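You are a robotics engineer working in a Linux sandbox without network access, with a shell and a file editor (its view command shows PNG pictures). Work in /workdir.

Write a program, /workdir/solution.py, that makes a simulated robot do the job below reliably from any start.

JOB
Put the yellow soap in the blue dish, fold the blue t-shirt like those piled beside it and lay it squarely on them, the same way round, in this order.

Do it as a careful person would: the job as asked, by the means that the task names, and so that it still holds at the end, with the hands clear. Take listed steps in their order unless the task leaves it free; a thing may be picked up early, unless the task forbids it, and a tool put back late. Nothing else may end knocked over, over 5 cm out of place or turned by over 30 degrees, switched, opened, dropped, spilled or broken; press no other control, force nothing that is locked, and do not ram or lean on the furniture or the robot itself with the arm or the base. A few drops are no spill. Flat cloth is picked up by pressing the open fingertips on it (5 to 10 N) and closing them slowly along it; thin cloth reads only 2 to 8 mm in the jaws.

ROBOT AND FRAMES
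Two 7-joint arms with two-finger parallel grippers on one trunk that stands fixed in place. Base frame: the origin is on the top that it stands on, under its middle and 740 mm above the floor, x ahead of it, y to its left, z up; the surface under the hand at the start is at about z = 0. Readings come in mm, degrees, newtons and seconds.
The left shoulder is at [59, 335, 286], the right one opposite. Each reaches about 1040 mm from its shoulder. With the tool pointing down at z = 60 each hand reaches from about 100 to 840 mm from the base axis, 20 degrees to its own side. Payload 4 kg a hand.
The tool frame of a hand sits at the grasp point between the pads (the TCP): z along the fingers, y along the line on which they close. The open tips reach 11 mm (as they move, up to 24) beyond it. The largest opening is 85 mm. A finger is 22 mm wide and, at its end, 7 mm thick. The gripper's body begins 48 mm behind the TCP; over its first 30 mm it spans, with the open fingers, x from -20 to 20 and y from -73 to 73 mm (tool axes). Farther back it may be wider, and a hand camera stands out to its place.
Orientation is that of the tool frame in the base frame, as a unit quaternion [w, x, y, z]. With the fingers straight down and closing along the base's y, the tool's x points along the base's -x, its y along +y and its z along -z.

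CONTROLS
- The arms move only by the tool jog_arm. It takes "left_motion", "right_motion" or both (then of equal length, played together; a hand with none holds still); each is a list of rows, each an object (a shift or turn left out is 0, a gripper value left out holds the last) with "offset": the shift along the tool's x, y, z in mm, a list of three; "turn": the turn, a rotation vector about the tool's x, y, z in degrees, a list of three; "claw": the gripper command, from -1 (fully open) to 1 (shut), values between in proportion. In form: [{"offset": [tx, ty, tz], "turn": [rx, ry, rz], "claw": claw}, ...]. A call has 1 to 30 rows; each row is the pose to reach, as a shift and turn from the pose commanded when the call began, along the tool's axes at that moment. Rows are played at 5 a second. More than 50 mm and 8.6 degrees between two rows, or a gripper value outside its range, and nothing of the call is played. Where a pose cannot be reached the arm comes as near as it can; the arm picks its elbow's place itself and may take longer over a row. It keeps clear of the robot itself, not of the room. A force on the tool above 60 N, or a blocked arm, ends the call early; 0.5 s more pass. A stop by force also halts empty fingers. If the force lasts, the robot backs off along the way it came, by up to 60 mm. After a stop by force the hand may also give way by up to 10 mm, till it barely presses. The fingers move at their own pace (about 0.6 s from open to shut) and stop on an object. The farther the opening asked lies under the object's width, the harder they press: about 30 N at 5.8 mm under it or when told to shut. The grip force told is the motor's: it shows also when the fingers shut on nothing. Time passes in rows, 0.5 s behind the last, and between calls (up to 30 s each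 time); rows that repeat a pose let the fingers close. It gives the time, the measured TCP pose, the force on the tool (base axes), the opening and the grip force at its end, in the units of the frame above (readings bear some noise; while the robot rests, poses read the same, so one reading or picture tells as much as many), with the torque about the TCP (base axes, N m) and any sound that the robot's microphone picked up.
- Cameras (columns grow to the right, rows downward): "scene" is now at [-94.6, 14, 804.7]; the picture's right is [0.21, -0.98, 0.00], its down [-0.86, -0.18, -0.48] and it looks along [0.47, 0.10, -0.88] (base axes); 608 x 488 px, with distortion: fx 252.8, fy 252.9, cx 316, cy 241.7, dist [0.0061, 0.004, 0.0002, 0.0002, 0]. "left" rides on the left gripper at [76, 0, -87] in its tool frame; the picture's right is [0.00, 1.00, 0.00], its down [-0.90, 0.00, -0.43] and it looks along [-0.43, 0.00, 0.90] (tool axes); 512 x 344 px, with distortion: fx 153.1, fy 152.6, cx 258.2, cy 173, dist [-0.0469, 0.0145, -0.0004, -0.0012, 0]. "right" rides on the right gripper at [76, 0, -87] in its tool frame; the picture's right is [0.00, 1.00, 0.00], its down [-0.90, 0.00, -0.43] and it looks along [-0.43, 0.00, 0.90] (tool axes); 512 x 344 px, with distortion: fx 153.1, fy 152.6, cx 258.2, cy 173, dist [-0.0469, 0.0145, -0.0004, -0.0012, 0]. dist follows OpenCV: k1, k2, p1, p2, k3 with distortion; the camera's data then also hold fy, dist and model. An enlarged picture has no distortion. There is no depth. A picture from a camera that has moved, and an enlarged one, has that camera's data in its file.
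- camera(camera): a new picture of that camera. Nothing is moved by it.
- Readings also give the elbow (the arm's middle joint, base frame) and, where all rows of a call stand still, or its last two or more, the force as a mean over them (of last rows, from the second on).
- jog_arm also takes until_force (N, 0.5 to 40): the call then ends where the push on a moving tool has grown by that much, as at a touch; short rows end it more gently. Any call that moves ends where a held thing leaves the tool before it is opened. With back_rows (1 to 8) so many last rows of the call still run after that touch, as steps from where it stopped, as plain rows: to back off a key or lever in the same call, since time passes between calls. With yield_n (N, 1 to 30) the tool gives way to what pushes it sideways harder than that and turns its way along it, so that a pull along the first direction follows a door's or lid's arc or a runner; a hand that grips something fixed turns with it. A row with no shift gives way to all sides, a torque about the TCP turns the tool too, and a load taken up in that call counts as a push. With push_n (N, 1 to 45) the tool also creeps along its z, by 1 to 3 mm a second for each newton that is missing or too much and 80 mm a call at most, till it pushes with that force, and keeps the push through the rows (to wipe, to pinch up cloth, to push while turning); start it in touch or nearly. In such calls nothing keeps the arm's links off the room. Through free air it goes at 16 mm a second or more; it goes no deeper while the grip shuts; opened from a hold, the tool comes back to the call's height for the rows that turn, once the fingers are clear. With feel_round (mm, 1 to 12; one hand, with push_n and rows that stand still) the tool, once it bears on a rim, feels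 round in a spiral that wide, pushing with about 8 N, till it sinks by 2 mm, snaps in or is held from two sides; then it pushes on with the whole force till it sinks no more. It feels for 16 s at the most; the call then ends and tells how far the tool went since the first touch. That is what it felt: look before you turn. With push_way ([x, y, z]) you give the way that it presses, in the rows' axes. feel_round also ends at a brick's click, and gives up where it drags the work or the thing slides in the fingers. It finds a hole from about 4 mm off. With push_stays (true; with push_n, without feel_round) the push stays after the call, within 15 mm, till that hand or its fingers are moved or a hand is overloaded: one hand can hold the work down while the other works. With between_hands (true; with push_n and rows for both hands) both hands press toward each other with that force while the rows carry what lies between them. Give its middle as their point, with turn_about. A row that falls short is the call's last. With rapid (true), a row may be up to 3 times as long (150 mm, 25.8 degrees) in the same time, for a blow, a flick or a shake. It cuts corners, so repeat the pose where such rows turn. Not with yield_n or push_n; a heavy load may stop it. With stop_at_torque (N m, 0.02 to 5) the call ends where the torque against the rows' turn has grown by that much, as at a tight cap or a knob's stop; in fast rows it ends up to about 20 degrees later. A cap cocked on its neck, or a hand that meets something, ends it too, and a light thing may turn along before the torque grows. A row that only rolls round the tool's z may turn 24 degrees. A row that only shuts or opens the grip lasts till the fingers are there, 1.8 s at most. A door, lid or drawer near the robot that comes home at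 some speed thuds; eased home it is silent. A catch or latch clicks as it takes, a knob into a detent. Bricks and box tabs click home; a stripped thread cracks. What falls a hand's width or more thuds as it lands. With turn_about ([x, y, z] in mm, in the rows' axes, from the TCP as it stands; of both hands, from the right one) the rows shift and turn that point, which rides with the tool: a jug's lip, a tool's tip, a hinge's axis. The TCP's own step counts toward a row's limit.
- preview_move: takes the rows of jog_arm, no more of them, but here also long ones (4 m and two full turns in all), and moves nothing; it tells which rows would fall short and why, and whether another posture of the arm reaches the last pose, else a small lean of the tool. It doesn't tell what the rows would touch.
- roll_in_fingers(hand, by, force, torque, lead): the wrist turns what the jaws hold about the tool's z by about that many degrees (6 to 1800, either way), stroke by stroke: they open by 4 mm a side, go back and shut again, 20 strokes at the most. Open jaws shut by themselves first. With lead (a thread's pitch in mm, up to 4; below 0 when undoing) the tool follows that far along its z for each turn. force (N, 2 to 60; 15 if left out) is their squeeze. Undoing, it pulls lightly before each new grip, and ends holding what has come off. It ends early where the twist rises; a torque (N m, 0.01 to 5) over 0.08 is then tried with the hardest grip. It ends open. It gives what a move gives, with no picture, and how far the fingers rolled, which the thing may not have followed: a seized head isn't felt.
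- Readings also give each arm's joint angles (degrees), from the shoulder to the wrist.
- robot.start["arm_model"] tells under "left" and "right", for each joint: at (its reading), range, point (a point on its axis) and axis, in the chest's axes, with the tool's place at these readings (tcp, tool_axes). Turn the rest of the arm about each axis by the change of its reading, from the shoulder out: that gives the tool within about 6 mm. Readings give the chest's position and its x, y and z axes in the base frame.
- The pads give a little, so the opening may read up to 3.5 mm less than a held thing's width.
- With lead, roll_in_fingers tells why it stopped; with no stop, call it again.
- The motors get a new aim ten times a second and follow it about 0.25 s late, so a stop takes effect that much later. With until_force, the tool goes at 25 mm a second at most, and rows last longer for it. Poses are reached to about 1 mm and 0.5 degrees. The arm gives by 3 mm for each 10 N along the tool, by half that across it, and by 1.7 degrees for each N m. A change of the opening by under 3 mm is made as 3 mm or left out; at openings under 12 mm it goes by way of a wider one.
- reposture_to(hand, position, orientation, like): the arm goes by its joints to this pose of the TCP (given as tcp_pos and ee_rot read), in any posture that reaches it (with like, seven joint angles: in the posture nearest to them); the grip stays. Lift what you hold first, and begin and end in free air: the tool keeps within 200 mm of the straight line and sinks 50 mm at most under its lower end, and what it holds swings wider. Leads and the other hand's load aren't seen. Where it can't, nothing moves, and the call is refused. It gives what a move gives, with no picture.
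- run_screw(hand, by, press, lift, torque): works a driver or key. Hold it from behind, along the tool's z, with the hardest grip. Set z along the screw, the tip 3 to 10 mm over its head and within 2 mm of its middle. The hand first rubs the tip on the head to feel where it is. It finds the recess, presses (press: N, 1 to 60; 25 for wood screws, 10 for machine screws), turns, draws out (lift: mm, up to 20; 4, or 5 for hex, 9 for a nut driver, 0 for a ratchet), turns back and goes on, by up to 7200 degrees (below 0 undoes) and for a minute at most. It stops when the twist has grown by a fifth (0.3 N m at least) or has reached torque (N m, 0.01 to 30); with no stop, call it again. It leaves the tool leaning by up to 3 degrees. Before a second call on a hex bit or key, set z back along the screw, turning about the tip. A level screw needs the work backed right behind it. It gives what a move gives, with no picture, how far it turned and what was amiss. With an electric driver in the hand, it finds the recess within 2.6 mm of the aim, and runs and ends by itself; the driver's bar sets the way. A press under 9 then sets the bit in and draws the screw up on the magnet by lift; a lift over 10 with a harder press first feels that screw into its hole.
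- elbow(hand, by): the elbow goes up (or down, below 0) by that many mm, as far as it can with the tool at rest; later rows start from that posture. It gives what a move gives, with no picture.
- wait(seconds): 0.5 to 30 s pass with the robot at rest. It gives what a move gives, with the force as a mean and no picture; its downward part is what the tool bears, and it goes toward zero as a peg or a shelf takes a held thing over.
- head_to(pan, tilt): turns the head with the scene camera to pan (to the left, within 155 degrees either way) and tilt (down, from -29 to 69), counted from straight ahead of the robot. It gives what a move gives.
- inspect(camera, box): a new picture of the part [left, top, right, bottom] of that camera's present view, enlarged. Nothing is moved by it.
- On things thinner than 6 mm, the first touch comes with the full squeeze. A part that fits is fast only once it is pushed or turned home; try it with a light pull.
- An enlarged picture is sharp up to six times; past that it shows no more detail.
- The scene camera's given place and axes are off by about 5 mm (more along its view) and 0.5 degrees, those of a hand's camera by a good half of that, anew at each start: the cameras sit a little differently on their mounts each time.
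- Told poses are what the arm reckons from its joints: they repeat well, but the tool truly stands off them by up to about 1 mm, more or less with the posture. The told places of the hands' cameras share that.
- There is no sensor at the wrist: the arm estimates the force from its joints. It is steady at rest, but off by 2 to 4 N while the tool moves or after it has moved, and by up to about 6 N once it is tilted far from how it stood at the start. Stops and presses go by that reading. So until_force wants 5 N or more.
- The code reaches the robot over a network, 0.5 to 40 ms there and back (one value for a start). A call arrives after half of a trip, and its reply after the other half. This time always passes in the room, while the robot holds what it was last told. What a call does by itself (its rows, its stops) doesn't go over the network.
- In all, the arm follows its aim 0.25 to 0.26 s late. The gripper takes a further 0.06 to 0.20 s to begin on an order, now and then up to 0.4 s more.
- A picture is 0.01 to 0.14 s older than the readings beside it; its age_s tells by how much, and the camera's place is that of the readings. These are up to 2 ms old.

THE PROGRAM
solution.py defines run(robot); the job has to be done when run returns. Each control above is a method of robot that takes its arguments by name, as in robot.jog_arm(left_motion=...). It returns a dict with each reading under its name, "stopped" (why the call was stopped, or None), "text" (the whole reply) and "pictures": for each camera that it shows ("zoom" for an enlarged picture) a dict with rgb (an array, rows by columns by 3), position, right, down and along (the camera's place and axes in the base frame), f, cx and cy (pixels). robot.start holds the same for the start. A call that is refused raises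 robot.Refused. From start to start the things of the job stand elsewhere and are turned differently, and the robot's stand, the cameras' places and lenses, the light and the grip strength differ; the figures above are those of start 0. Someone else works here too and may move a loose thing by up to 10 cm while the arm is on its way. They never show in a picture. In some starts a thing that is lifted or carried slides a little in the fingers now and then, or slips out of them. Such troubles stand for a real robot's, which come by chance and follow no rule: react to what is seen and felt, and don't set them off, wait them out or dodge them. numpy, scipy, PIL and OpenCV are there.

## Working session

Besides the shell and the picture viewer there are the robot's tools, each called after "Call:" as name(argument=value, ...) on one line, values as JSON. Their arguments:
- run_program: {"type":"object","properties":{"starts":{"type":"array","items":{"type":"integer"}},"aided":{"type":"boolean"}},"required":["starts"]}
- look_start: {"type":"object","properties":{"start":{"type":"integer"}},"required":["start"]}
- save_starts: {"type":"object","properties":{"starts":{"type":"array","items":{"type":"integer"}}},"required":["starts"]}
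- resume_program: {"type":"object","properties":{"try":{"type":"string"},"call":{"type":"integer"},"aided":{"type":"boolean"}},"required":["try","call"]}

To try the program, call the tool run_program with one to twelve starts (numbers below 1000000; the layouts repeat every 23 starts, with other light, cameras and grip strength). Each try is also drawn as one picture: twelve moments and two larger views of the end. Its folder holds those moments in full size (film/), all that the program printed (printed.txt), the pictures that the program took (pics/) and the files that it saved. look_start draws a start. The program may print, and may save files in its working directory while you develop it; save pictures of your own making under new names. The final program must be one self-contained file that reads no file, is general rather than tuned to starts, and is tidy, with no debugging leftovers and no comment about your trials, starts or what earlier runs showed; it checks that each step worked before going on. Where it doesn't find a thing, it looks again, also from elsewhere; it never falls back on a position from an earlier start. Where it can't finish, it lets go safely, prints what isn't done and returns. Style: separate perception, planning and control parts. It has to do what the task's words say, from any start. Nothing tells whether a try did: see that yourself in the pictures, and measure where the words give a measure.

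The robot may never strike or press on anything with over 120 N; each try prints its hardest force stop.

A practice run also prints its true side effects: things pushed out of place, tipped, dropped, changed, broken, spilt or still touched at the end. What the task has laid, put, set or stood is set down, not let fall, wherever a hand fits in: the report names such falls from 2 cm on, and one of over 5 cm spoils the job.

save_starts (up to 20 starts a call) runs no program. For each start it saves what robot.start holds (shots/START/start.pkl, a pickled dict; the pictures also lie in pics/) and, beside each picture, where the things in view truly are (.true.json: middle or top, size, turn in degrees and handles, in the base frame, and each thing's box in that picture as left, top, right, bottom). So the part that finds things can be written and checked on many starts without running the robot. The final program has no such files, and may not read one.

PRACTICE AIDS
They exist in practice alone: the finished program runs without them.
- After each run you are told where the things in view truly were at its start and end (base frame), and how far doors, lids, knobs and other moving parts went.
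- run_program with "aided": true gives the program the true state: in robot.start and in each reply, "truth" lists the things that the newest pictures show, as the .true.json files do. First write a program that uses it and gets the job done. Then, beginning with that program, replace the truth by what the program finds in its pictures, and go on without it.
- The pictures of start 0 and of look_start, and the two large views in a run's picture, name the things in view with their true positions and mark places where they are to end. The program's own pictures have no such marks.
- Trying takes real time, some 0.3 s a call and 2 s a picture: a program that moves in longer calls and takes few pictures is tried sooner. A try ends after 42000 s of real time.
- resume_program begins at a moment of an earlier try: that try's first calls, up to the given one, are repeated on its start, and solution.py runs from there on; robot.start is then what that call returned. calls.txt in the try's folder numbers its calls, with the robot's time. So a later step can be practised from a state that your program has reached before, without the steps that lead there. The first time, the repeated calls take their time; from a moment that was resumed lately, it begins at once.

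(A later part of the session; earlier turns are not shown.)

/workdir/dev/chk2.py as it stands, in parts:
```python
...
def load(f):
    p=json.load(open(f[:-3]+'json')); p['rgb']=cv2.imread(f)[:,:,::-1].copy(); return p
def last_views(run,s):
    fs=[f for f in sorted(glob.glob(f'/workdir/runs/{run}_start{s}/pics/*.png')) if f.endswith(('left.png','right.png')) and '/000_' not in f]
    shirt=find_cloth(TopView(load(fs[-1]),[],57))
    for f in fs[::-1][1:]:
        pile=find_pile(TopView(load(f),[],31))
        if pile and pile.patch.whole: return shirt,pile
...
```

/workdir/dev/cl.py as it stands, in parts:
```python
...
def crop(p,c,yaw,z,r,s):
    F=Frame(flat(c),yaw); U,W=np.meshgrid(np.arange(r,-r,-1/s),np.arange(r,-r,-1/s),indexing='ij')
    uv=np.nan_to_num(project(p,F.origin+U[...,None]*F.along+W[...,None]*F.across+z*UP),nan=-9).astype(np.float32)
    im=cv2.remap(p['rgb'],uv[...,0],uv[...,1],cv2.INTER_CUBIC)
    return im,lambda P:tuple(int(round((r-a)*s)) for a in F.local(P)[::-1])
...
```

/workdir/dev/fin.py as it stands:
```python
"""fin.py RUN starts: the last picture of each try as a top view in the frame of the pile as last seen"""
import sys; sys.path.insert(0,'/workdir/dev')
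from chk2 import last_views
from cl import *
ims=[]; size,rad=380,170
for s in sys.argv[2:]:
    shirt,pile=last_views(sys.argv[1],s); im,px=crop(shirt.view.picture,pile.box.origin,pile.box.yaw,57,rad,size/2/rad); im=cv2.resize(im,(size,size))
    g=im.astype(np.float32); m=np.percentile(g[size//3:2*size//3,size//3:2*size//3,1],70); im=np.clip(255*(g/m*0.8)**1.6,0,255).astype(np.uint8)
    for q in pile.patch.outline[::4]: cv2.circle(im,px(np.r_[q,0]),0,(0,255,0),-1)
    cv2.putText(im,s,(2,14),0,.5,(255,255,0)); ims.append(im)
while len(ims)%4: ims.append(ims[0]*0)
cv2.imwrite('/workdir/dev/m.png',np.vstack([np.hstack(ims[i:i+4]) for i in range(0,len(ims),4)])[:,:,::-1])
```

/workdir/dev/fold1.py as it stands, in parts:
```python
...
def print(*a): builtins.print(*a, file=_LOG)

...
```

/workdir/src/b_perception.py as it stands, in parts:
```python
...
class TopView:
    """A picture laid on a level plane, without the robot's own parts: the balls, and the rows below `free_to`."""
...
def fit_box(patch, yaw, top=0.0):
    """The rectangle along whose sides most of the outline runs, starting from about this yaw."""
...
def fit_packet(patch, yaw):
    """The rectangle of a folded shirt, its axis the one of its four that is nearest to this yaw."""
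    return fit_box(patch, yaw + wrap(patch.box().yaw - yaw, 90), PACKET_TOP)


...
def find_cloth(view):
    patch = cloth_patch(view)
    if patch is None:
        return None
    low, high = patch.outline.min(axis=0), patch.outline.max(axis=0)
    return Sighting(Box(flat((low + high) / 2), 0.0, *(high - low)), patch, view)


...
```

Call:
run_program(starts=[212,213,214,215,216,217,218,219,220,221,222,223])

```text
start 212: the program ran to its end; ended at 360 s after 123 calls; force stops 0; side effects: none; picture: runs/031_start212/film.png
truly, at the start (base frame, mm): yellow soap middle [496.0, 413.0, 15.0], turned 75.0 degrees; stain soap dish top [495.0, 570.0, 4.0], turned 90.0 degrees; blue t-shirt middle [301.0, 69.0, 2.0], its own corners (two of the hem, then the upper outer ends) [[547.0, 270.0, 2.0], [573.0, -94.0, 3.0], [194.0, -213.0, 3.0], [155.0, 334.0, 3.0]], the middle of its top edge [78.0, 54.0, 2.0], 100% lying open; blue dish middle [495.0, 570.0, 11.0], turned 90.0 degrees; folded red t-shirt middle [248.0, 542.0, 31.0], turned 122.0 degrees; folded white t-shirt middle [246.0, 550.0, 10.0], turned 119.0 degrees
truly, at the end (base frame, mm): yellow soap middle [499.0, 566.0, 19.0], turned -180.0 degrees; stain soap dish top [497.0, 570.0, 4.0], turned 90.0 degrees; blue t-shirt middle [254.0, 552.0, 57.0], its own corners (two of the hem, then the upper outer ends) [[200.0, 456.0, 48.0], [160.0, 554.0, 50.0], [212.0, 485.0, 64.0], [208.0, 590.0, 59.0]], the middle of its top edge [130.0, 492.0, 30.0], 28% lying open; folded red t-shirt middle [248.0, 542.0, 31.0], turned 122.0 degrees; blue dish middle [497.0, 570.0, 11.0], turned 90.0 degrees; folded white t-shirt middle [246.0, 550.0, 10.0], turned 119.0 degrees

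start 213: the program ran to its end; ended at 359 s after 121 calls; force stops 0; side effects: none; picture: runs/031_start213/film.png
truly, at the start (base frame, mm): yellow soap middle [501.0, 337.0, 15.0], turned 95.0 degrees; stain soap dish top [495.0, 570.0, 4.0], turned 90.0 degrees; blue t-shirt middle [301.0, 69.0, 2.0], its own corners (two of the hem, then the upper outer ends) [[547.0, 269.0, 2.0], [573.0, -94.0, 3.0], [193.0, -213.0, 3.0], [155.0, 334.0, 3.0]], the middle of its top edge [78.0, 54.0, 2.0], 100% lying open; blue dish middle [495.0, 570.0, 11.0], turned 90.0 degrees; folded red t-shirt middle [268.0, 514.0, 31.0], turned 75.0 degrees; folded white t-shirt middle [272.0, 524.0, 10.0], turned 72.0 degrees
truly, at the end (base frame, mm): yellow soap middle [496.0, 568.0, 19.0], turned -179.0 degrees; stain soap dish top [495.0, 570.0, 4.0], turned 90.0 degrees; blue t-shirt middle [281.0, 510.0, 57.0], its own corners (two of the hem, then the upper outer ends) [[165.0, 486.0, 48.0], [201.0, 580.0, 45.0], [223.0, 474.0, 63.0], [261.0, 575.0, 55.0]], the middle of its top edge [154.0, 552.0, 42.0], 27% lying open; folded red t-shirt middle [268.0, 514.0, 31.0], turned 75.0 degrees; folded white t-shirt middle [272.0, 524.0, 10.0], turned 72.0 degrees; blue dish middle [495.0, 570.0, 11.0], turned 90.0 degrees

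start 214: the program ran to its end; ended at 359 s after 122 calls; force stops 0; side effects: none; picture: runs/031_start214/film.png
truly, at the start (base frame, mm): yellow soap middle [416.0, 295.0, 15.0], turned 83.0 degrees; stain soap dish top [495.0, 470.0, 4.0], turned 90.0 degrees; blue t-shirt middle [301.0, -31.0, 2.0], its own corners (two of the hem, then the upper outer ends) [[547.0, 170.0, 2.0], [573.0, -194.0, 3.0], [194.0, -313.0, 3.0], [155.0, 234.0, 3.0]], the middle of its top edge [78.0, -46.0, 2.0], 100% lying open; blue dish middle [495.0, 470.0, 11.0], turned 90.0 degrees; folded red t-shirt middle [263.0, 469.0, 31.0], turned 83.0 degrees; folded white t-shirt middle [266.0, 483.0, 10.0], turned 81.0 degrees
truly, at the end (base frame, mm): yellow soap middle [496.0, 471.0, 19.0], turned -180.0 degrees; stain soap dish top [495.0, 470.0, 4.0], turned 90.0 degrees; blue t-shirt middle [283.0, 470.0, 56.0], its own corners (two of the hem, then the upper outer ends) [[174.0, 428.0, 50.0], [172.0, 517.0, 52.0], [234.0, 417.0, 57.0], [244.0, 521.0, 60.0]], the middle of its top edge [161.0, 498.0, 45.0], 26% lying open; folded red t-shirt middle [263.0, 469.0, 31.0], turned 83.0 degrees; blue dish middle [495.0, 470.0, 11.0], turned 90.0 degrees; folded white t-shirt middle [266.0, 483.0, 10.0], turned 81.0 degrees

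start 215: the program ran to its end; ended at 354 s after 121 calls; force stops 0; side effects: none; picture: runs/031_start215/film.png
truly, at the start (base frame, mm): yellow soap middle [451.0, 337.0, 15.0], turned 118.0 degrees; stain soap dish top [495.0, 570.0, 4.0], turned 90.0 degrees; blue t-shirt middle [301.0, 69.0, 2.0], its own corners (two of the hem, then the upper outer ends) [[547.0, 269.0, 2.0], [573.0, -94.0, 3.0], [193.0, -213.0, 3.0], [155.0, 334.0, 3.0]], the middle of its top edge [78.0, 54.0, 2.0], 100% lying open; blue dish middle [495.0, 570.0, 11.0], turned 90.0 degrees; folded red t-shirt middle [261.0, 531.0, 31.0], turned 104.0 degrees; folded white t-shirt middle [259.0, 533.0, 10.0], turned 101.0 degrees
truly, at the end (base frame, mm): yellow soap middle [497.0, 568.0, 19.0], turned 180.0 degrees; stain soap dish top [496.0, 570.0, 4.0], turned 90.0 degrees; blue t-shirt middle [277.0, 533.0, 58.0], its own corners (two of the hem, then the upper outer ends) [[178.0, 467.0, 51.0], [210.0, 552.0, 43.0], [223.0, 477.0, 66.0], [225.0, 582.0, 60.0]], the middle of its top edge [152.0, 482.0, 45.0], 26% lying open; folded red t-shirt middle [261.0, 531.0, 31.0], turned 104.0 degrees; folded white t-shirt middle [259.0, 533.0, 10.0], turned 101.0 degrees; blue dish middle [496.0, 570.0, 11.0], turned 90.0 degrees

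start 216: the program ran to its end; ended at 355 s after 121 calls; force stops 0; side effects: none; picture: runs/031_start216/film.png
truly, at the start (base frame, mm): yellow soap middle [403.0, 355.0, 15.0], turned 93.0 degrees; stain soap dish top [495.0, 570.0, 4.0], turned 90.0 degrees; blue t-shirt middle [301.0, 69.0, 2.0], its own corners (two of the hem, then the upper outer ends) [[547.0, 269.0, 2.0], [573.0, -94.0, 3.0], [193.0, -213.0, 3.0], [155.0, 334.0, 3.0]], the middle of its top edge [78.0, 54.0, 2.0], 100% lying open; blue dish middle [495.0, 570.0, 11.0], turned 90.0 degrees; folded red t-shirt middle [249.0, 512.0, 31.0], turned 86.0 degrees; folded white t-shirt middle [252.0, 524.0, 10.0], turned 84.0 degrees
truly, at the end (base frame, mm): yellow soap middle [494.0, 571.0, 19.0], turned 180.0 degrees; stain soap dish top [495.0, 570.0, 4.0], turned 90.0 degrees; blue t-shirt middle [254.0, 515.0, 56.0], its own corners (two of the hem, then the upper outer ends) [[147.0, 467.0, 43.0], [163.0, 559.0, 46.0], [196.0, 469.0, 71.0], [217.0, 583.0, 60.0]], the middle of its top edge [128.0, 538.0, 39.0], 26% lying open; folded red t-shirt middle [249.0, 512.0, 31.0], turned 86.0 degrees; folded white t-shirt middle [252.0, 524.0, 10.0], turned 84.0 degrees; blue dish middle [495.0, 570.0, 11.0], turned 90.0 degrees

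start 217: the program ran to its end; ended at 375 s after 131 calls; force stops 0; side effects: none; picture: runs/031_start217/film.png
truly, at the start (base frame, mm): yellow soap middle [436.0, 415.0, 15.0], turned 83.0 degrees; stain soap dish top [495.0, 570.0, 4.0], turned 90.0 degrees; blue t-shirt middle [301.0, 69.0, 2.0], its own corners (two of the hem, then the upper outer ends) [[547.0, 269.0, 2.0], [573.0, -94.0, 3.0], [193.0, -213.0, 3.0], [155.0, 334.0, 3.0]], the middle of its top edge [78.0, 54.0, 2.0], 100% lying open; blue dish middle [495.0, 570.0, 11.0], turned 90.0 degrees; folded red t-shirt middle [210.0, 531.0, 31.0], turned 91.0 degrees; folded white t-shirt middle [212.0, 539.0, 10.0], turned 88.0 degrees
truly, at the end (base frame, mm): yellow soap middle [496.0, 566.0, 19.0], turned 180.0 degrees; stain soap dish top [495.0, 570.0, 4.0], turned 90.0 degrees; blue t-shirt middle [225.0, 535.0, 56.0], its own corners (two of the hem, then the upper outer ends) [[117.0, 492.0, 50.0], [136.0, 592.0, 45.0], [177.0, 481.0, 61.0], [178.0, 582.0, 51.0]], the middle of its top edge [95.0, 538.0, 43.0], 27% lying open; blue dish middle [495.0, 570.0, 11.0], turned 90.0 degrees; folded red t-shirt middle [210.0, 531.0, 31.0], turned 91.0 degrees; folded white t-shirt middle [212.0, 539.0, 10.0], turned 88.0 degrees

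start 218: the program ran to its end; ended at 356 s after 121 calls; force stops 0; side effects: none; picture: runs/031_start218/film.png
truly, at the start (base frame, mm): yellow soap middle [480.0, 402.0, 15.0], turned 113.0 degrees; stain soap dish top [495.0, 570.0, 4.0], turned 90.0 degrees; blue t-shirt middle [301.0, 69.0, 2.0], its own corners (two of the hem, then the upper outer ends) [[547.0, 270.0, 2.0], [573.0, -94.0, 3.0], [194.0, -213.0, 3.0], [155.0, 334.0, 3.0]], the middle of its top edge [78.0, 54.0, 2.0], 100% lying open; blue dish middle [495.0, 570.0, 11.0], turned 90.0 degrees; folded red t-shirt middle [252.0, 528.0, 31.0], turned 95.0 degrees; folded white t-shirt middle [250.0, 533.0, 10.0], turned 92.0 degrees
truly, at the end (base frame, mm): yellow soap middle [496.0, 570.0, 19.0], turned -180.0 degrees; stain soap dish top [495.0, 570.0, 4.0], turned 90.0 degrees; blue t-shirt middle [263.0, 526.0, 57.0], its own corners (two of the hem, then the upper outer ends) [[159.0, 473.0, 51.0], [167.0, 561.0, 49.0], [208.0, 478.0, 62.0], [218.0, 581.0, 57.0]], the middle of its top edge [132.0, 519.0, 40.0], 25% lying open; folded red t-shirt middle [252.0, 528.0, 31.0], turned 95.0 degrees; folded white t-shirt middle [250.0, 533.0, 10.0], turned 92.0 degrees; blue dish middle [495.0, 570.0, 11.0], turned 90.0 degrees

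start 219: the program ran to its end; ended at 352 s after 121 calls; force stops 0; side effects: none; picture: runs/031_start219/film.png
truly, at the start (base frame, mm): yellow soap middle [507.0, 430.0, 15.0], turned 118.0 degrees; stain soap dish top [495.0, 570.0, 4.0], turned 90.0 degrees; blue t-shirt middle [301.0, 69.0, 2.0], its own corners (two of the hem, then the upper outer ends) [[547.0, 270.0, 2.0], [573.0, -94.0, 3.0], [194.0, -213.0, 3.0], [155.0, 334.0, 3.0]], the middle of its top edge [78.0, 54.0, 2.0], 100% lying open; blue dish middle [495.0, 570.0, 11.0], turned 90.0 degrees; folded red t-shirt middle [243.0, 542.0, 31.0], turned 67.0 degrees; folded white t-shirt middle [248.0, 545.0, 10.0], turned 65.0 degrees
truly, at the end (base frame, mm): yellow soap middle [496.0, 568.0, 19.0], turned -180.0 degrees; stain soap dish top [495.0, 570.0, 4.0], turned 90.0 degrees; blue t-shirt middle [249.0, 536.0, 57.0], its own corners (two of the hem, then the upper outer ends) [[134.0, 533.0, 51.0], [205.0, 590.0, 46.0], [177.0, 517.0, 64.0], [223.0, 603.0, 57.0]], the middle of its top edge [124.0, 577.0, 36.0], 27% lying open; folded red t-shirt middle [243.0, 542.0, 31.0], turned 67.0 degrees; blue dish middle [495.0, 570.0, 11.0], turned 90.0 degrees; folded white t-shirt middle [248.0, 545.0, 10.0], turned 65.0 degrees

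start 220: the program ran to its end; ended at 332 s after 120 calls; force stops 0; side effects: none; picture: runs/031_start220/film.png
truly, at the start (base frame, mm): yellow soap middle [497.0, 339.0, 15.0], turned 123.0 degrees; stain soap dish top [495.0, 570.0, 4.0], turned 90.0 degrees; blue t-shirt middle [301.0, 69.0, 2.0], its own corners (two of the hem, then the upper outer ends) [[547.0, 269.0, 2.0], [573.0, -94.0, 3.0], [193.0, -213.0, 3.0], [155.0, 334.0, 3.0]], the middle of its top edge [78.0, 54.0, 2.0], 100% lying open; folded red t-shirt middle [253.0, 561.0, 31.0], turned 60.0 degrees; blue dish middle [495.0, 570.0, 11.0], turned 90.0 degrees; folded white t-shirt middle [258.0, 562.0, 10.0], turned 57.0 degrees
truly, at the end (base frame, mm): yellow soap middle [496.0, 567.0, 19.0], turned -180.0 degrees; stain soap dish top [495.0, 570.0, 4.0], turned 90.0 degrees; blue t-shirt middle [261.0, 553.0, 56.0], its own corners (two of the hem, then the upper outer ends) [[137.0, 571.0, 47.0], [201.0, 640.0, 47.0], [190.0, 538.0, 70.0], [261.0, 617.0, 52.0]], the middle of its top edge [145.0, 612.0, 42.0], 27% lying open; folded red t-shirt middle [253.0, 561.0, 31.0], turned 60.0 degrees; blue dish middle [495.0, 570.0, 11.0], turned 90.0 degrees; folded white t-shirt middle [258.0, 562.0, 10.0], turned 57.0 degrees

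start 221: the program ran to its end; ended at 358 s after 123 calls; force stops 0; side effects: none; picture: runs/031_start221/film.png
truly, at the start (base frame, mm): yellow soap middle [470.0, 434.0, 15.0], turned 75.0 degrees; stain soap dish top [495.0, 570.0, 4.0], turned 90.0 degrees; blue t-shirt middle [301.0, 69.0, 2.0], its own corners (two of the hem, then the upper outer ends) [[547.0, 269.0, 2.0], [573.0, -94.0, 3.0], [193.0, -213.0, 3.0], [155.0, 334.0, 3.0]], the middle of its top edge [78.0, 54.0, 2.0], 100% lying open; blue dish middle [495.0, 570.0, 11.0], turned 90.0 degrees; folded red t-shirt middle [220.0, 522.0, 31.0], turned 105.0 degrees; folded white t-shirt middle [217.0, 524.0, 10.0], turned 102.0 degrees
truly, at the end (base frame, mm): yellow soap middle [494.0, 571.0, 19.0], turned 180.0 degrees; stain soap dish top [495.0, 570.0, 4.0], turned 90.0 degrees; blue t-shirt middle [229.0, 522.0, 58.0], its own corners (two of the hem, then the upper outer ends) [[144.0, 454.0, 47.0], [128.0, 553.0, 45.0], [179.0, 455.0, 63.0], [190.0, 563.0, 53.0]], the middle of its top edge [98.0, 494.0, 35.0], 26% lying open; folded red t-shirt middle [220.0, 522.0, 31.0], turned 105.0 degrees; blue dish middle [495.0, 570.0, 11.0], turned 90.0 degrees; folded white t-shirt middle [217.0, 524.0, 10.0], turned 102.0 degrees

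start 222: the program ran to its end; ended at 334 s after 121 calls; force stops 0; side effects: none; picture: runs/031_start222/film.png
truly, at the start (base frame, mm): yellow soap middle [362.0, 316.0, 15.0], turned 124.0 degrees; stain soap dish top [495.0, 570.0, 4.0], turned 90.0 degrees; blue t-shirt middle [301.0, 69.0, 2.0], its own corners (two of the hem, then the upper outer ends) [[547.0, 270.0, 2.0], [573.0, -94.0, 3.0], [194.0, -213.0, 3.0], [155.0, 334.0, 3.0]], the middle of its top edge [78.0, 54.0, 2.0], 100% lying open; folded red t-shirt middle [268.0, 560.0, 31.0], turned 70.0 degrees; folded white t-shirt middle [272.0, 565.0, 10.0], turned 67.0 degrees; blue dish middle [495.0, 570.0, 11.0], turned 90.0 degrees
truly, at the end (base frame, mm): yellow soap middle [497.0, 569.0, 19.0], turned -180.0 degrees; stain soap dish top [496.0, 570.0, 4.0], turned 90.0 degrees; blue t-shirt middle [272.0, 558.0, 56.0], its own corners (two of the hem, then the upper outer ends) [[158.0, 557.0, 46.0], [215.0, 649.0, 47.0], [201.0, 540.0, 65.0], [250.0, 619.0, 62.0]], the middle of its top edge [152.0, 602.0, 38.0], 28% lying open; folded red t-shirt middle [268.0, 560.0, 31.0], turned 70.0 degrees; blue dish middle [496.0, 570.0, 11.0], turned 90.0 degrees; folded white t-shirt middle [272.0, 565.0, 10.0], turned 67.0 degrees

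start 223: the program ran to its end; ended at 360 s after 121 calls; force stops 0; side effects: none; picture: runs/031_start223/film.png
truly, at the start (base frame, mm): yellow soap middle [478.0, 393.0, 15.0], turned 86.0 degrees; stain soap dish top [495.0, 570.0, 4.0], turned 90.0 degrees; blue t-shirt middle [301.0, 69.0, 2.0], its own corners (two of the hem, then the upper outer ends) [[547.0, 269.0, 2.0], [573.0, -94.0, 3.0], [193.0, -213.0, 3.0], [155.0, 334.0, 3.0]], the middle of its top edge [78.0, 54.0, 2.0], 100% lying open; blue dish middle [495.0, 570.0, 11.0], turned 90.0 degrees; folded red t-shirt middle [227.0, 518.0, 31.0], turned 84.0 degrees; folded white t-shirt middle [230.0, 531.0, 10.0], turned 81.0 degrees
truly, at the end (base frame, mm): yellow soap middle [496.0, 567.0, 19.0], turned -180.0 degrees; stain soap dish top [495.0, 570.0, 4.0], turned 90.0 degrees; blue t-shirt middle [235.0, 517.0, 57.0], its own corners (two of the hem, then the upper outer ends) [[104.0, 451.0, 50.0], [168.0, 592.0, 46.0], [183.0, 510.0, 59.0], [196.0, 552.0, 47.0]], the middle of its top edge [104.0, 518.0, 41.0], 29% lying open; folded red t-shirt middle [227.0, 518.0, 31.0], turned 84.0 degrees; blue dish middle [495.0, 570.0, 11.0], turned 90.0 degrees; folded white t-shirt middle [230.0, 531.0, 10.0], turned 81.0 degrees
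```

```bash
cd /workdir; md5sum solution.py; S="212 213 214 215 216 217 218 219 220 221 222 223"; python dev/chk2.py 031 $S; for s in $S; do echo "$s: $(cat runs/031_start$s/printed.txt)"; done; python dev/fin.py 031 $S; cp dev/m.png dev/final_031.png
```

```text
45e12e538501dcd5f8004f041a330cf6  solution.py
212 pile [235, 213] low [-10, 4] high [7, 10] size [16, 5] fit [239, 200] [6, -8] yaw -6 stick 12 None
213 pile [237, 213] low [-9, 1] high [8, -4] size [16, -5] fit [241, 203] [8, -6] yaw 1 stick 3 None
214 pile [232, 211] low [2, 3] high [11, 1] size [8, -2] fit [227, 200] [-2, -6] yaw 0 stick 5 None
215 pile [235, 214] low [-11, -1] high [9, -7] size [19, -6] fit [242, 197] [10, -12] yaw 2 stick 6 None
216 pile [236, 212] low [-12, 8] high [2, 2] size [13, -6] fit [237, 196] [5, -12] yaw -4 stick 6 None
217 pile [234, 212] low [-11, 4] high [9, -2] size [20, -6] fit [240, 200] [8, -10] yaw 0 stick 4 None
218 pile [233, 212] low [0, 2] high [5, -12] size [6, -14] fit [232, 189] [3, -18] yaw 0 stick 5 None
219 pile [238, 213] low [-10, -7] high [5, -5] size [15, 3] fit [242, 203] [7, -6] yaw 3 stick 6 None
220 pile [235, 211] low [-8, 1] high [5, -6] size [12, -8] fit [237, 196] [6, -11] yaw 2 stick 6 None
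221 pile [234, 212] low [-7, 5] high [2, -7] size [9, -13] fit [233, 192] [2, -16] yaw 1 stick 4 None
222 pile [238, 215] low [-8, -1] high [2, 4] size [10, 5] fit [240, 210] [6, 0] yaw -2 stick 5 None
223 pile [239, 217] low [-8, -5] high [7, 9] size [15, 14] fit [241, 221] [5, 9] yaw -2 stick 6 None
212: 
213: 
214: 
215: 
216: 
217: 
218: 
219: 
220: 
221: 
222: 
223: 
```

View /workdir/dev/m.png

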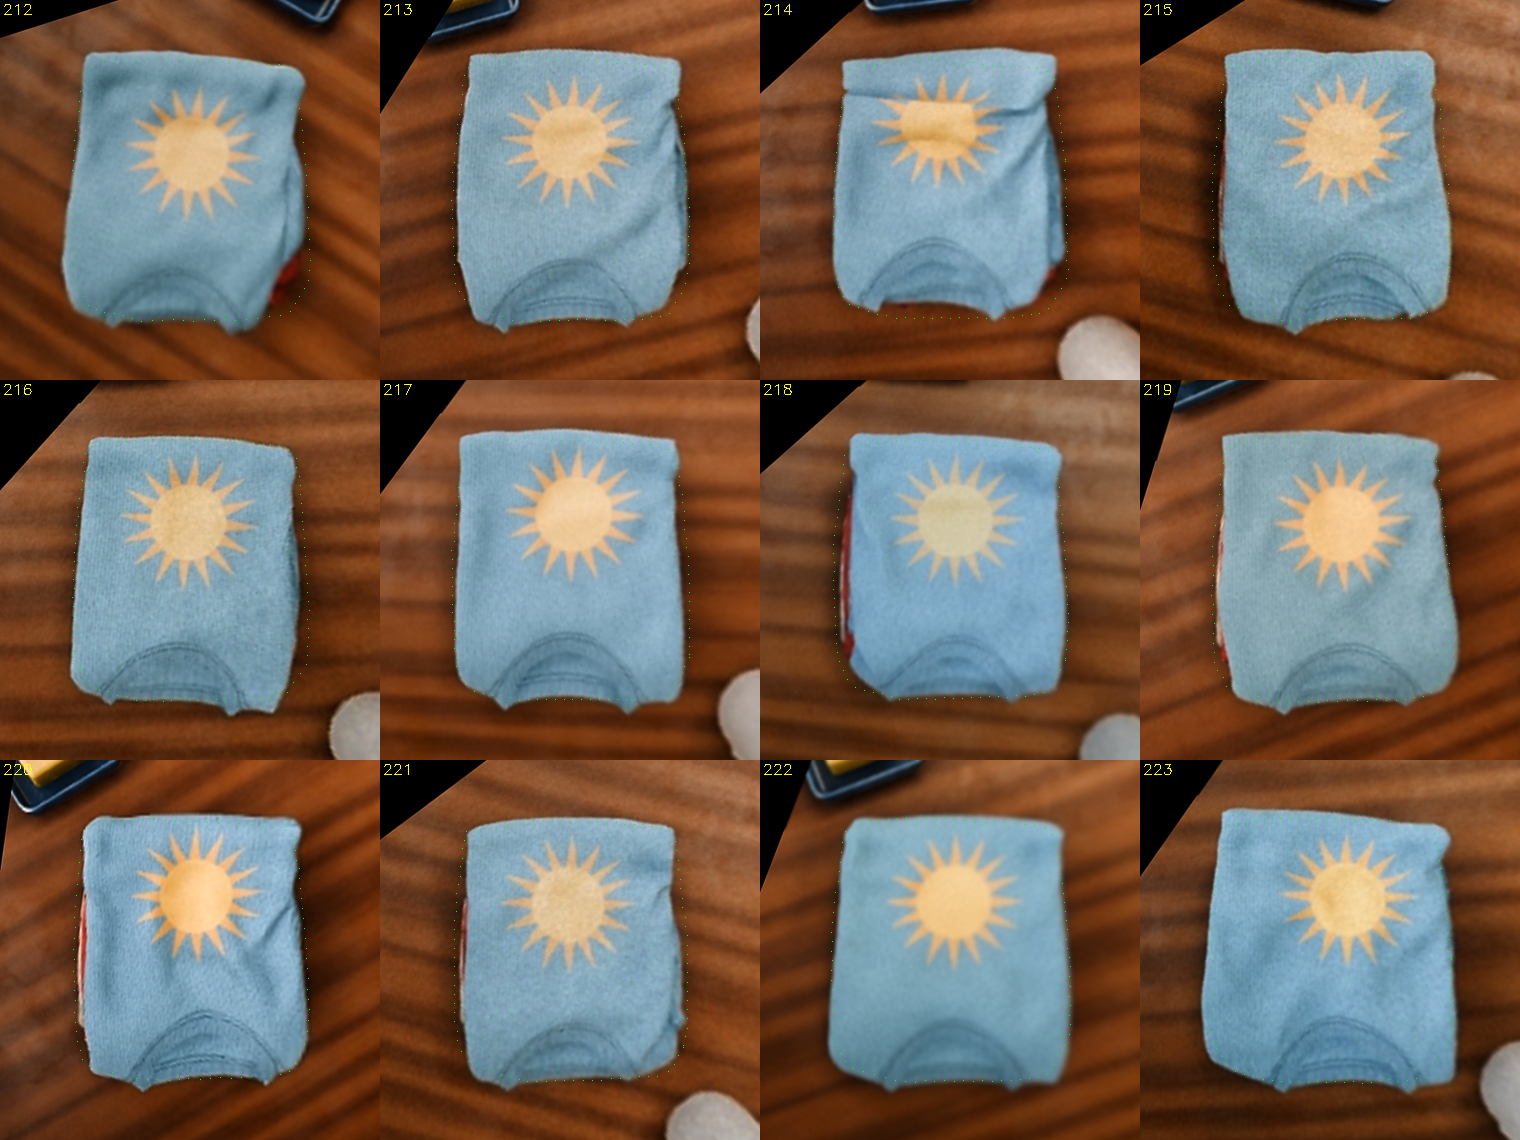

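```bash
cd /workdir
tail -22 runs/031_start214/calls.txt | cut -c1-160; ls runs/031_start214/pics | tr '\n' ' '
cat > dev/upk.py <<'EOF'
"""upk.py RUN starts: strip, folded, turned packet of unaided runs"""
import sys; sys.path.insert(0,'/workdir/dev')
from chk2 import load
from cl import *
ims=[]; size=380
for s in sys.argv[2:]:
    fs=[f for f in sorted(glob.glob(f'/workdir/runs/{sys.argv[1]}_start{s}/pics/*.png')) if f.endswith(('left.png','right.png')) and '/000_' not in f]
    for f,z,rad in ((fs[-5],6,270),(fs[-4],12,170),(fs[-3],12,170),(fs[-1],57,190)):
        p=load(f); c=find_cloth(TopView(p,[],z)); b=fit_packet(c.patch,0) if z>6 else fit_box(c.patch,0)
        im,px=crop(p,b.origin,0,z,rad,size/2/rad); im=cv2.resize(im,(size,size)); print(s,z,np.round([*b.origin[:2],b.yaw,b.length,b.width]))
        g=im.astype(np.float32); m=np.percentile(g[size//3:2*size//3,size//3:2*size//3,1],70); im=np.clip(255*(g/m*0.8)**1.6,0,255).astype(np.uint8)
        cv2.putText(im,s,(2,14),0,.5,(255,255,0)); ims.append(im)
cv2.imwrite('/workdir/dev/m.png',np.vstack([np.hstack(ims[i:i+4]) for i in range(0,len(ims),4)])[:,:,::-1])
EOF
python dev/upk.py 031 214 212 221
```

```text
101 277.4 s camera
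102 281.9 s jog_arm
103 289.1 s reposture_to
104 289.2 s camera
105 296.1 s jog_arm
106 303.0 s reposture_to
107 307.8 s jog_arm
108 312.2 s reposture_to
109 313.7 s jog_arm
110 317.5 s jog_arm
111 318.3 s jog_arm
112 323.6 s jog_arm
113 328.9 s jog_arm
114 331.8 s jog_arm
115 336.1 s jog_arm
116 339.6 s jog_arm
117 342.8 s reposture_to
118 345.9 s jog_arm
119 354.3 s reposture_to
120 354.3 s camera
121 356.8 s jog_arm
122 359.3 s reposture_to
000_left.json 000_left.png 000_right.json 000_right.png 000_scene.json 000_scene.png 009_left.json 009_left.png 013_left.json 013_left.png 024_left.json 024_left.png 030_left.json 030_left.png 034_left.json 034_left.png 036_left.json 036_left.png 039_left.json 039_left.png 046_left.json 046_left.png 053_left.json 053_left.png 057_left.json 057_left.png 060_left.json 060_left.png 079_left.json 079_left.png 094_left.json 094_left.png 101_scene.json 101_scene.png 104_scene.json 104_scene.png 113_left.json 113_left.png 128_left.json 128_left.png 132_left.json 132_left.png 151_left.json 151_left.png 214 6 [324.  23.   4. 480. 191.]
214 12 [242.  17.   5. 232. 195.]
214 12 [443.  99.  -5. 231. 187.]
214 57 [276. 473.  -8. 227. 200.]
212 6 [327.  10.   3. 485. 196.]
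212 12 [246.  22.   1. 236. 196.]
212 12 [443. 101.  -3. 236. 196.]
212 57 [247. 552.  25. 239. 200.]
221 6 [321.  22.   3. 482. 190.]
221 12 [236.  13.   3. 236. 190.]
221 12 [430. 107.  -4. 235. 185.]
221 57 [217. 526.  15. 233. 192.]
```

View /workdir/dev/m.png

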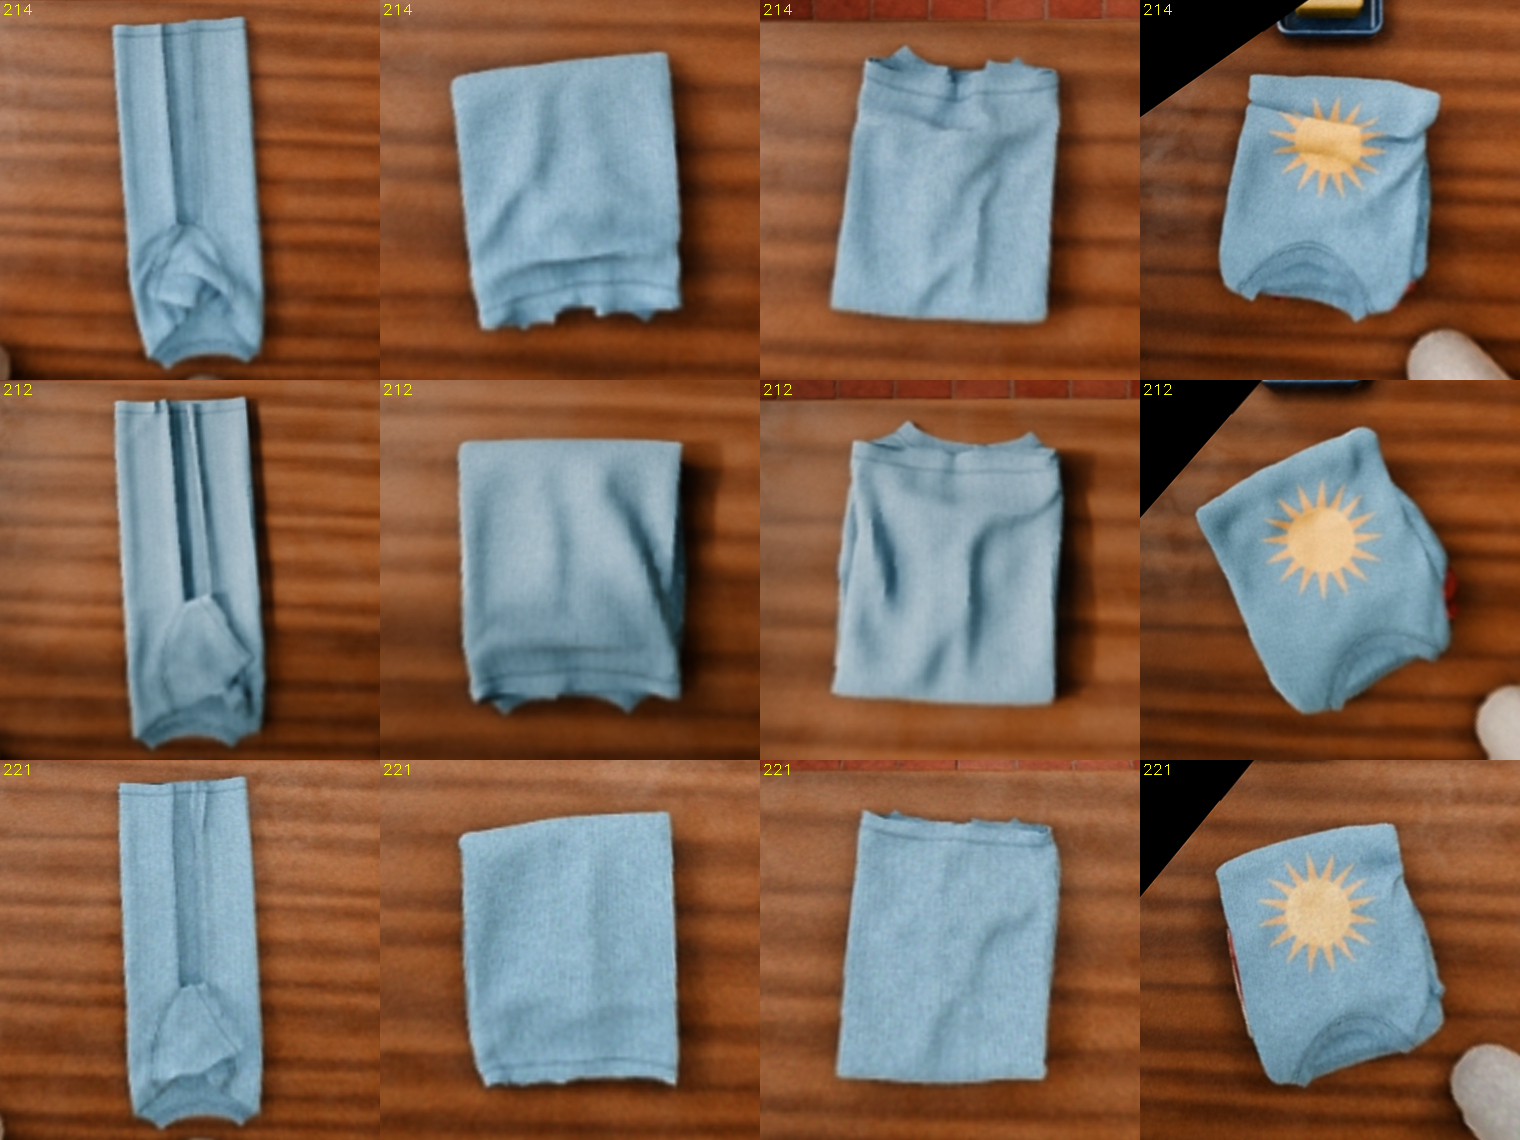

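```bash
cd /workdir; python - <<'EOF'
import cv2, numpy as np
S=(36,69,73,65,106,109)
a=[cv2.resize(cv2.imread(f'runs/029_start{s}/v_held.png')[0:520,60:700] if False else cv2.imread(f'runs/029_start{s}/v_held.png'),(380,380)) for s in S]
b=[cv2.resize(cv2.imread(f'runs/029_start{s}/v_heldR.png'),(380,255)) for s in S]
rows=[np.hstack(a[:3]),np.hstack(b[:3]),np.hstack(a[3:]),np.hstack(b[3:])]
cv2.imwrite('dev/m.png',np.vstack(rows))
EOF
```

```text
(no output)
```

View /workdir/dev/m.png

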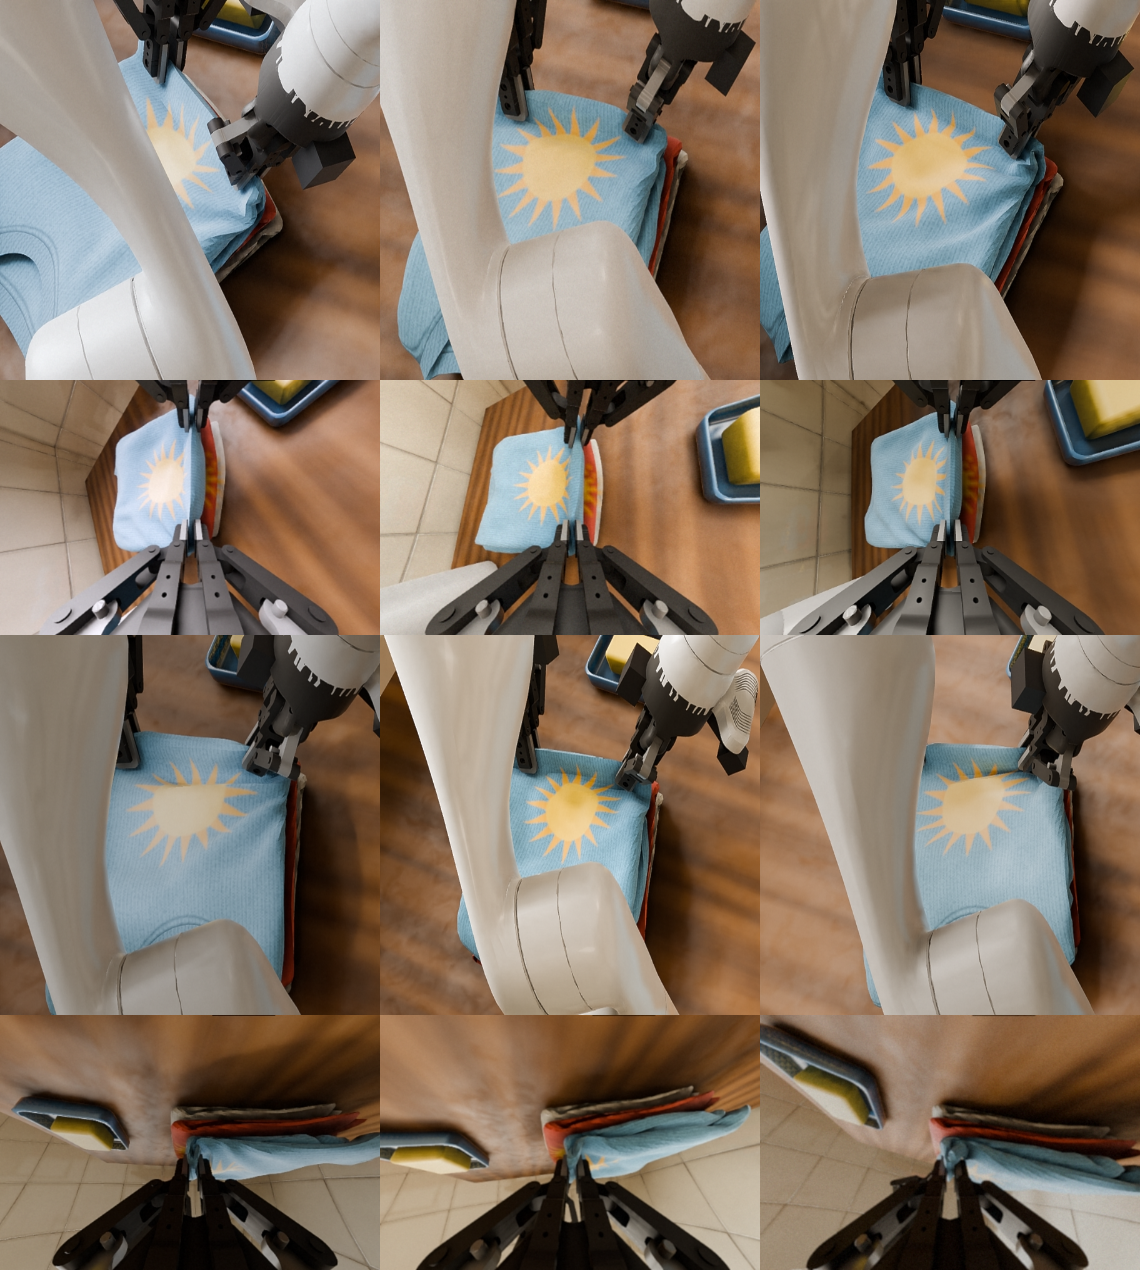

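```bash
cd /workdir; md5sum solution.py dev/solution_031.py; wc -l solution.py; ls src dev | head -150; ls runs | tail -15
```

```text
45e12e538501dcd5f8004f041a330cf6  solution.py
45e12e538501dcd5f8004f041a330cf6  dev/solution_031.py
1273 solution.py
dev:
back.py
bias.py
chk.py
chk2.py
cl.py
cmp.py
collect.py
corn.py
e1.py
e2.py
e3.py
e4.py
e5.py
ed.py
extra.py
fake.py
fake2.py
fake3.py
feas.py
feas2.py
fin.py
final_030.png
final_031.png
flare.py
fold0.py
fold1.py
grips.sh
hemv.py
kin.py
land.py
last.sh
leans.py
lib0.py
log.py
m.png
m1.png
mont.py
o_air.py
o_plain.py
o_r1.py
o_soap.py
o_t1.py
o_v1.py
o_v10.py
o_v2.py
o_v3.py
o_v4.py
o_v5.py
o_v6.py
o_v7.py
o_v8.py
o_v9.py
ortho.py
own.py
pall.py
pk.py
pl.py
prof.py
pshow.py
ptest.py
res.py
room.py
rooms.py
scenes0.png
scenes1.png
sf.py
skew.py
slv.py
soapf.py
sol_e5.py
solution_024.py
solution_030.py
solution_031.py
sq.py
src_024
src_027
src_030
src_031
st.py
st2.py
stats.py
swd.py
swt.py
swt2.py
swv.py
sym.py
t1.py
tfeas.py
top.py
upk.py
views.py
vm.py
wing.py
wing2.py
wsrc.py
wvar.py

src:
a_geometry.py
b_perception.py
build.sh
c_arms.py
d_plans.py
e_control.py
f_job.py
030_start209
030_start210
030_start211
031_start212
031_start213
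031_start214
031_start215
031_start216
031_start217
031_start218
031_start219
031_start220
031_start221
031_start222
031_start223
```

```bash
cd /workdir; cut -c1-170 runs/031_start217/calls.txt | head -50; echo; cut -c1-170 runs/031_start218/calls.txt | head -40; ls runs/031_start217 runs/031_start217/pics
```

```text
1 5.6 s jog_arm
2 12.1 s reposture_to
3 17.1 s jog_arm
4 21.7 s jog_arm
5 26.4 s reposture_to
6 26.4 s camera
7 37.8 s reposture_to
8 40.1 s jog_arm
9 40.2 s camera
10 43.8 s jog_arm
11 45.6 s reposture_to
12 46.6 s jog_arm
13 49.8 s jog_arm
14 50.7 s jog_arm
15 55.8 s jog_arm
16 60.4 s reposture_to
17 60.4 s camera
18 64.0 s reposture_to
19 67.8 s jog_arm
20 71.5 s jog_arm
21 71.5 s camera
22 75.9 s jog_arm
23 84.0 s reposture_to
24 84.0 s camera
25 86.2 s jog_arm
26 86.2 s camera
27 88.3 s jog_arm
28 89.2 s jog_arm
29 89.3 s camera
30 90.1 s jog_arm
31 92.9 s jog_arm
32 92.9 s camera
33 95.1 s jog_arm
34 95.1 s camera
35 97.2 s jog_arm
36 98.3 s reposture_to
37 99.2 s jog_arm
38 99.2 s camera
39 100.6 s jog_arm
40 103.3 s jog_arm
41 104.7 s jog_arm
42 108.4 s jog_arm
43 108.4 s camera
44 110.0 s jog_arm
45 112.7 s jog_arm
46 114.0 s jog_arm
47 115.0 s jog_arm
48 118.3 s jog_arm
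49 119.6 s reposture_to
50 119.6 s camera

1 5.8 s jog_arm
2 12.2 s reposture_to
3 17.0 s jog_arm
4 21.5 s jog_arm
5 26.0 s reposture_to
6 26.1 s camera
7 28.4 s jog_arm
8 40.0 s reposture_to
9 40.0 s camera
10 43.4 s jog_arm
11 45.9 s reposture_to
12 46.8 s jog_arm
13 49.9 s jog_arm
14 50.9 s jog_arm
15 55.9 s jog_arm
16 63.0 s reposture_to
17 63.1 s camera
18 66.9 s jog_arm
19 70.6 s jog_arm
20 73.8 s reposture_to
21 73.8 s camera
22 78.2 s jog_arm
23 83.0 s reposture_to
24 83.0 s camera
25 85.3 s jog_arm
26 85.3 s camera
27 87.2 s jog_arm
28 88.1 s jog_arm
29 88.1 s camera
30 89.3 s jog_arm
31 92.0 s jog_arm
32 93.8 s jog_arm
33 96.7 s jog_arm
34 96.7 s camera
35 98.3 s jog_arm
36 101.3 s jog_arm
37 102.8 s jog_arm
38 103.8 s jog_arm
39 107.2 s jog_arm
40 107.3 s camera
runs/031_start217:
calls.txt
film
film.png
pics
printed.txt
solution.py

runs/031_start217/pics:
000_left.json
000_left.png
000_right.json
000_right.png
000_scene.json
000_scene.png
009_left.json
009_left.png
013_left.json
013_left.png
024_left.json
024_left.png
030_left.json
030_left.png
034_left.json
034_left.png
036_left.json
036_left.png
040_left.json
040_left.png
043_left.json
043_left.png
046_left.json
046_left.png
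050_left.json
050_left.png
057_left.json
057_left.png
065_left.json
065_left.png
069_left.json
069_left.png
087_left.json
087_left.png
105_left.json
105_left.png
113_scene.json
113_scene.png
116_scene.json
116_scene.png
124_left.json
124_left.png
140_left.json
140_left.png
143_left.json
143_left.png
163_left.json
163_left.png
```

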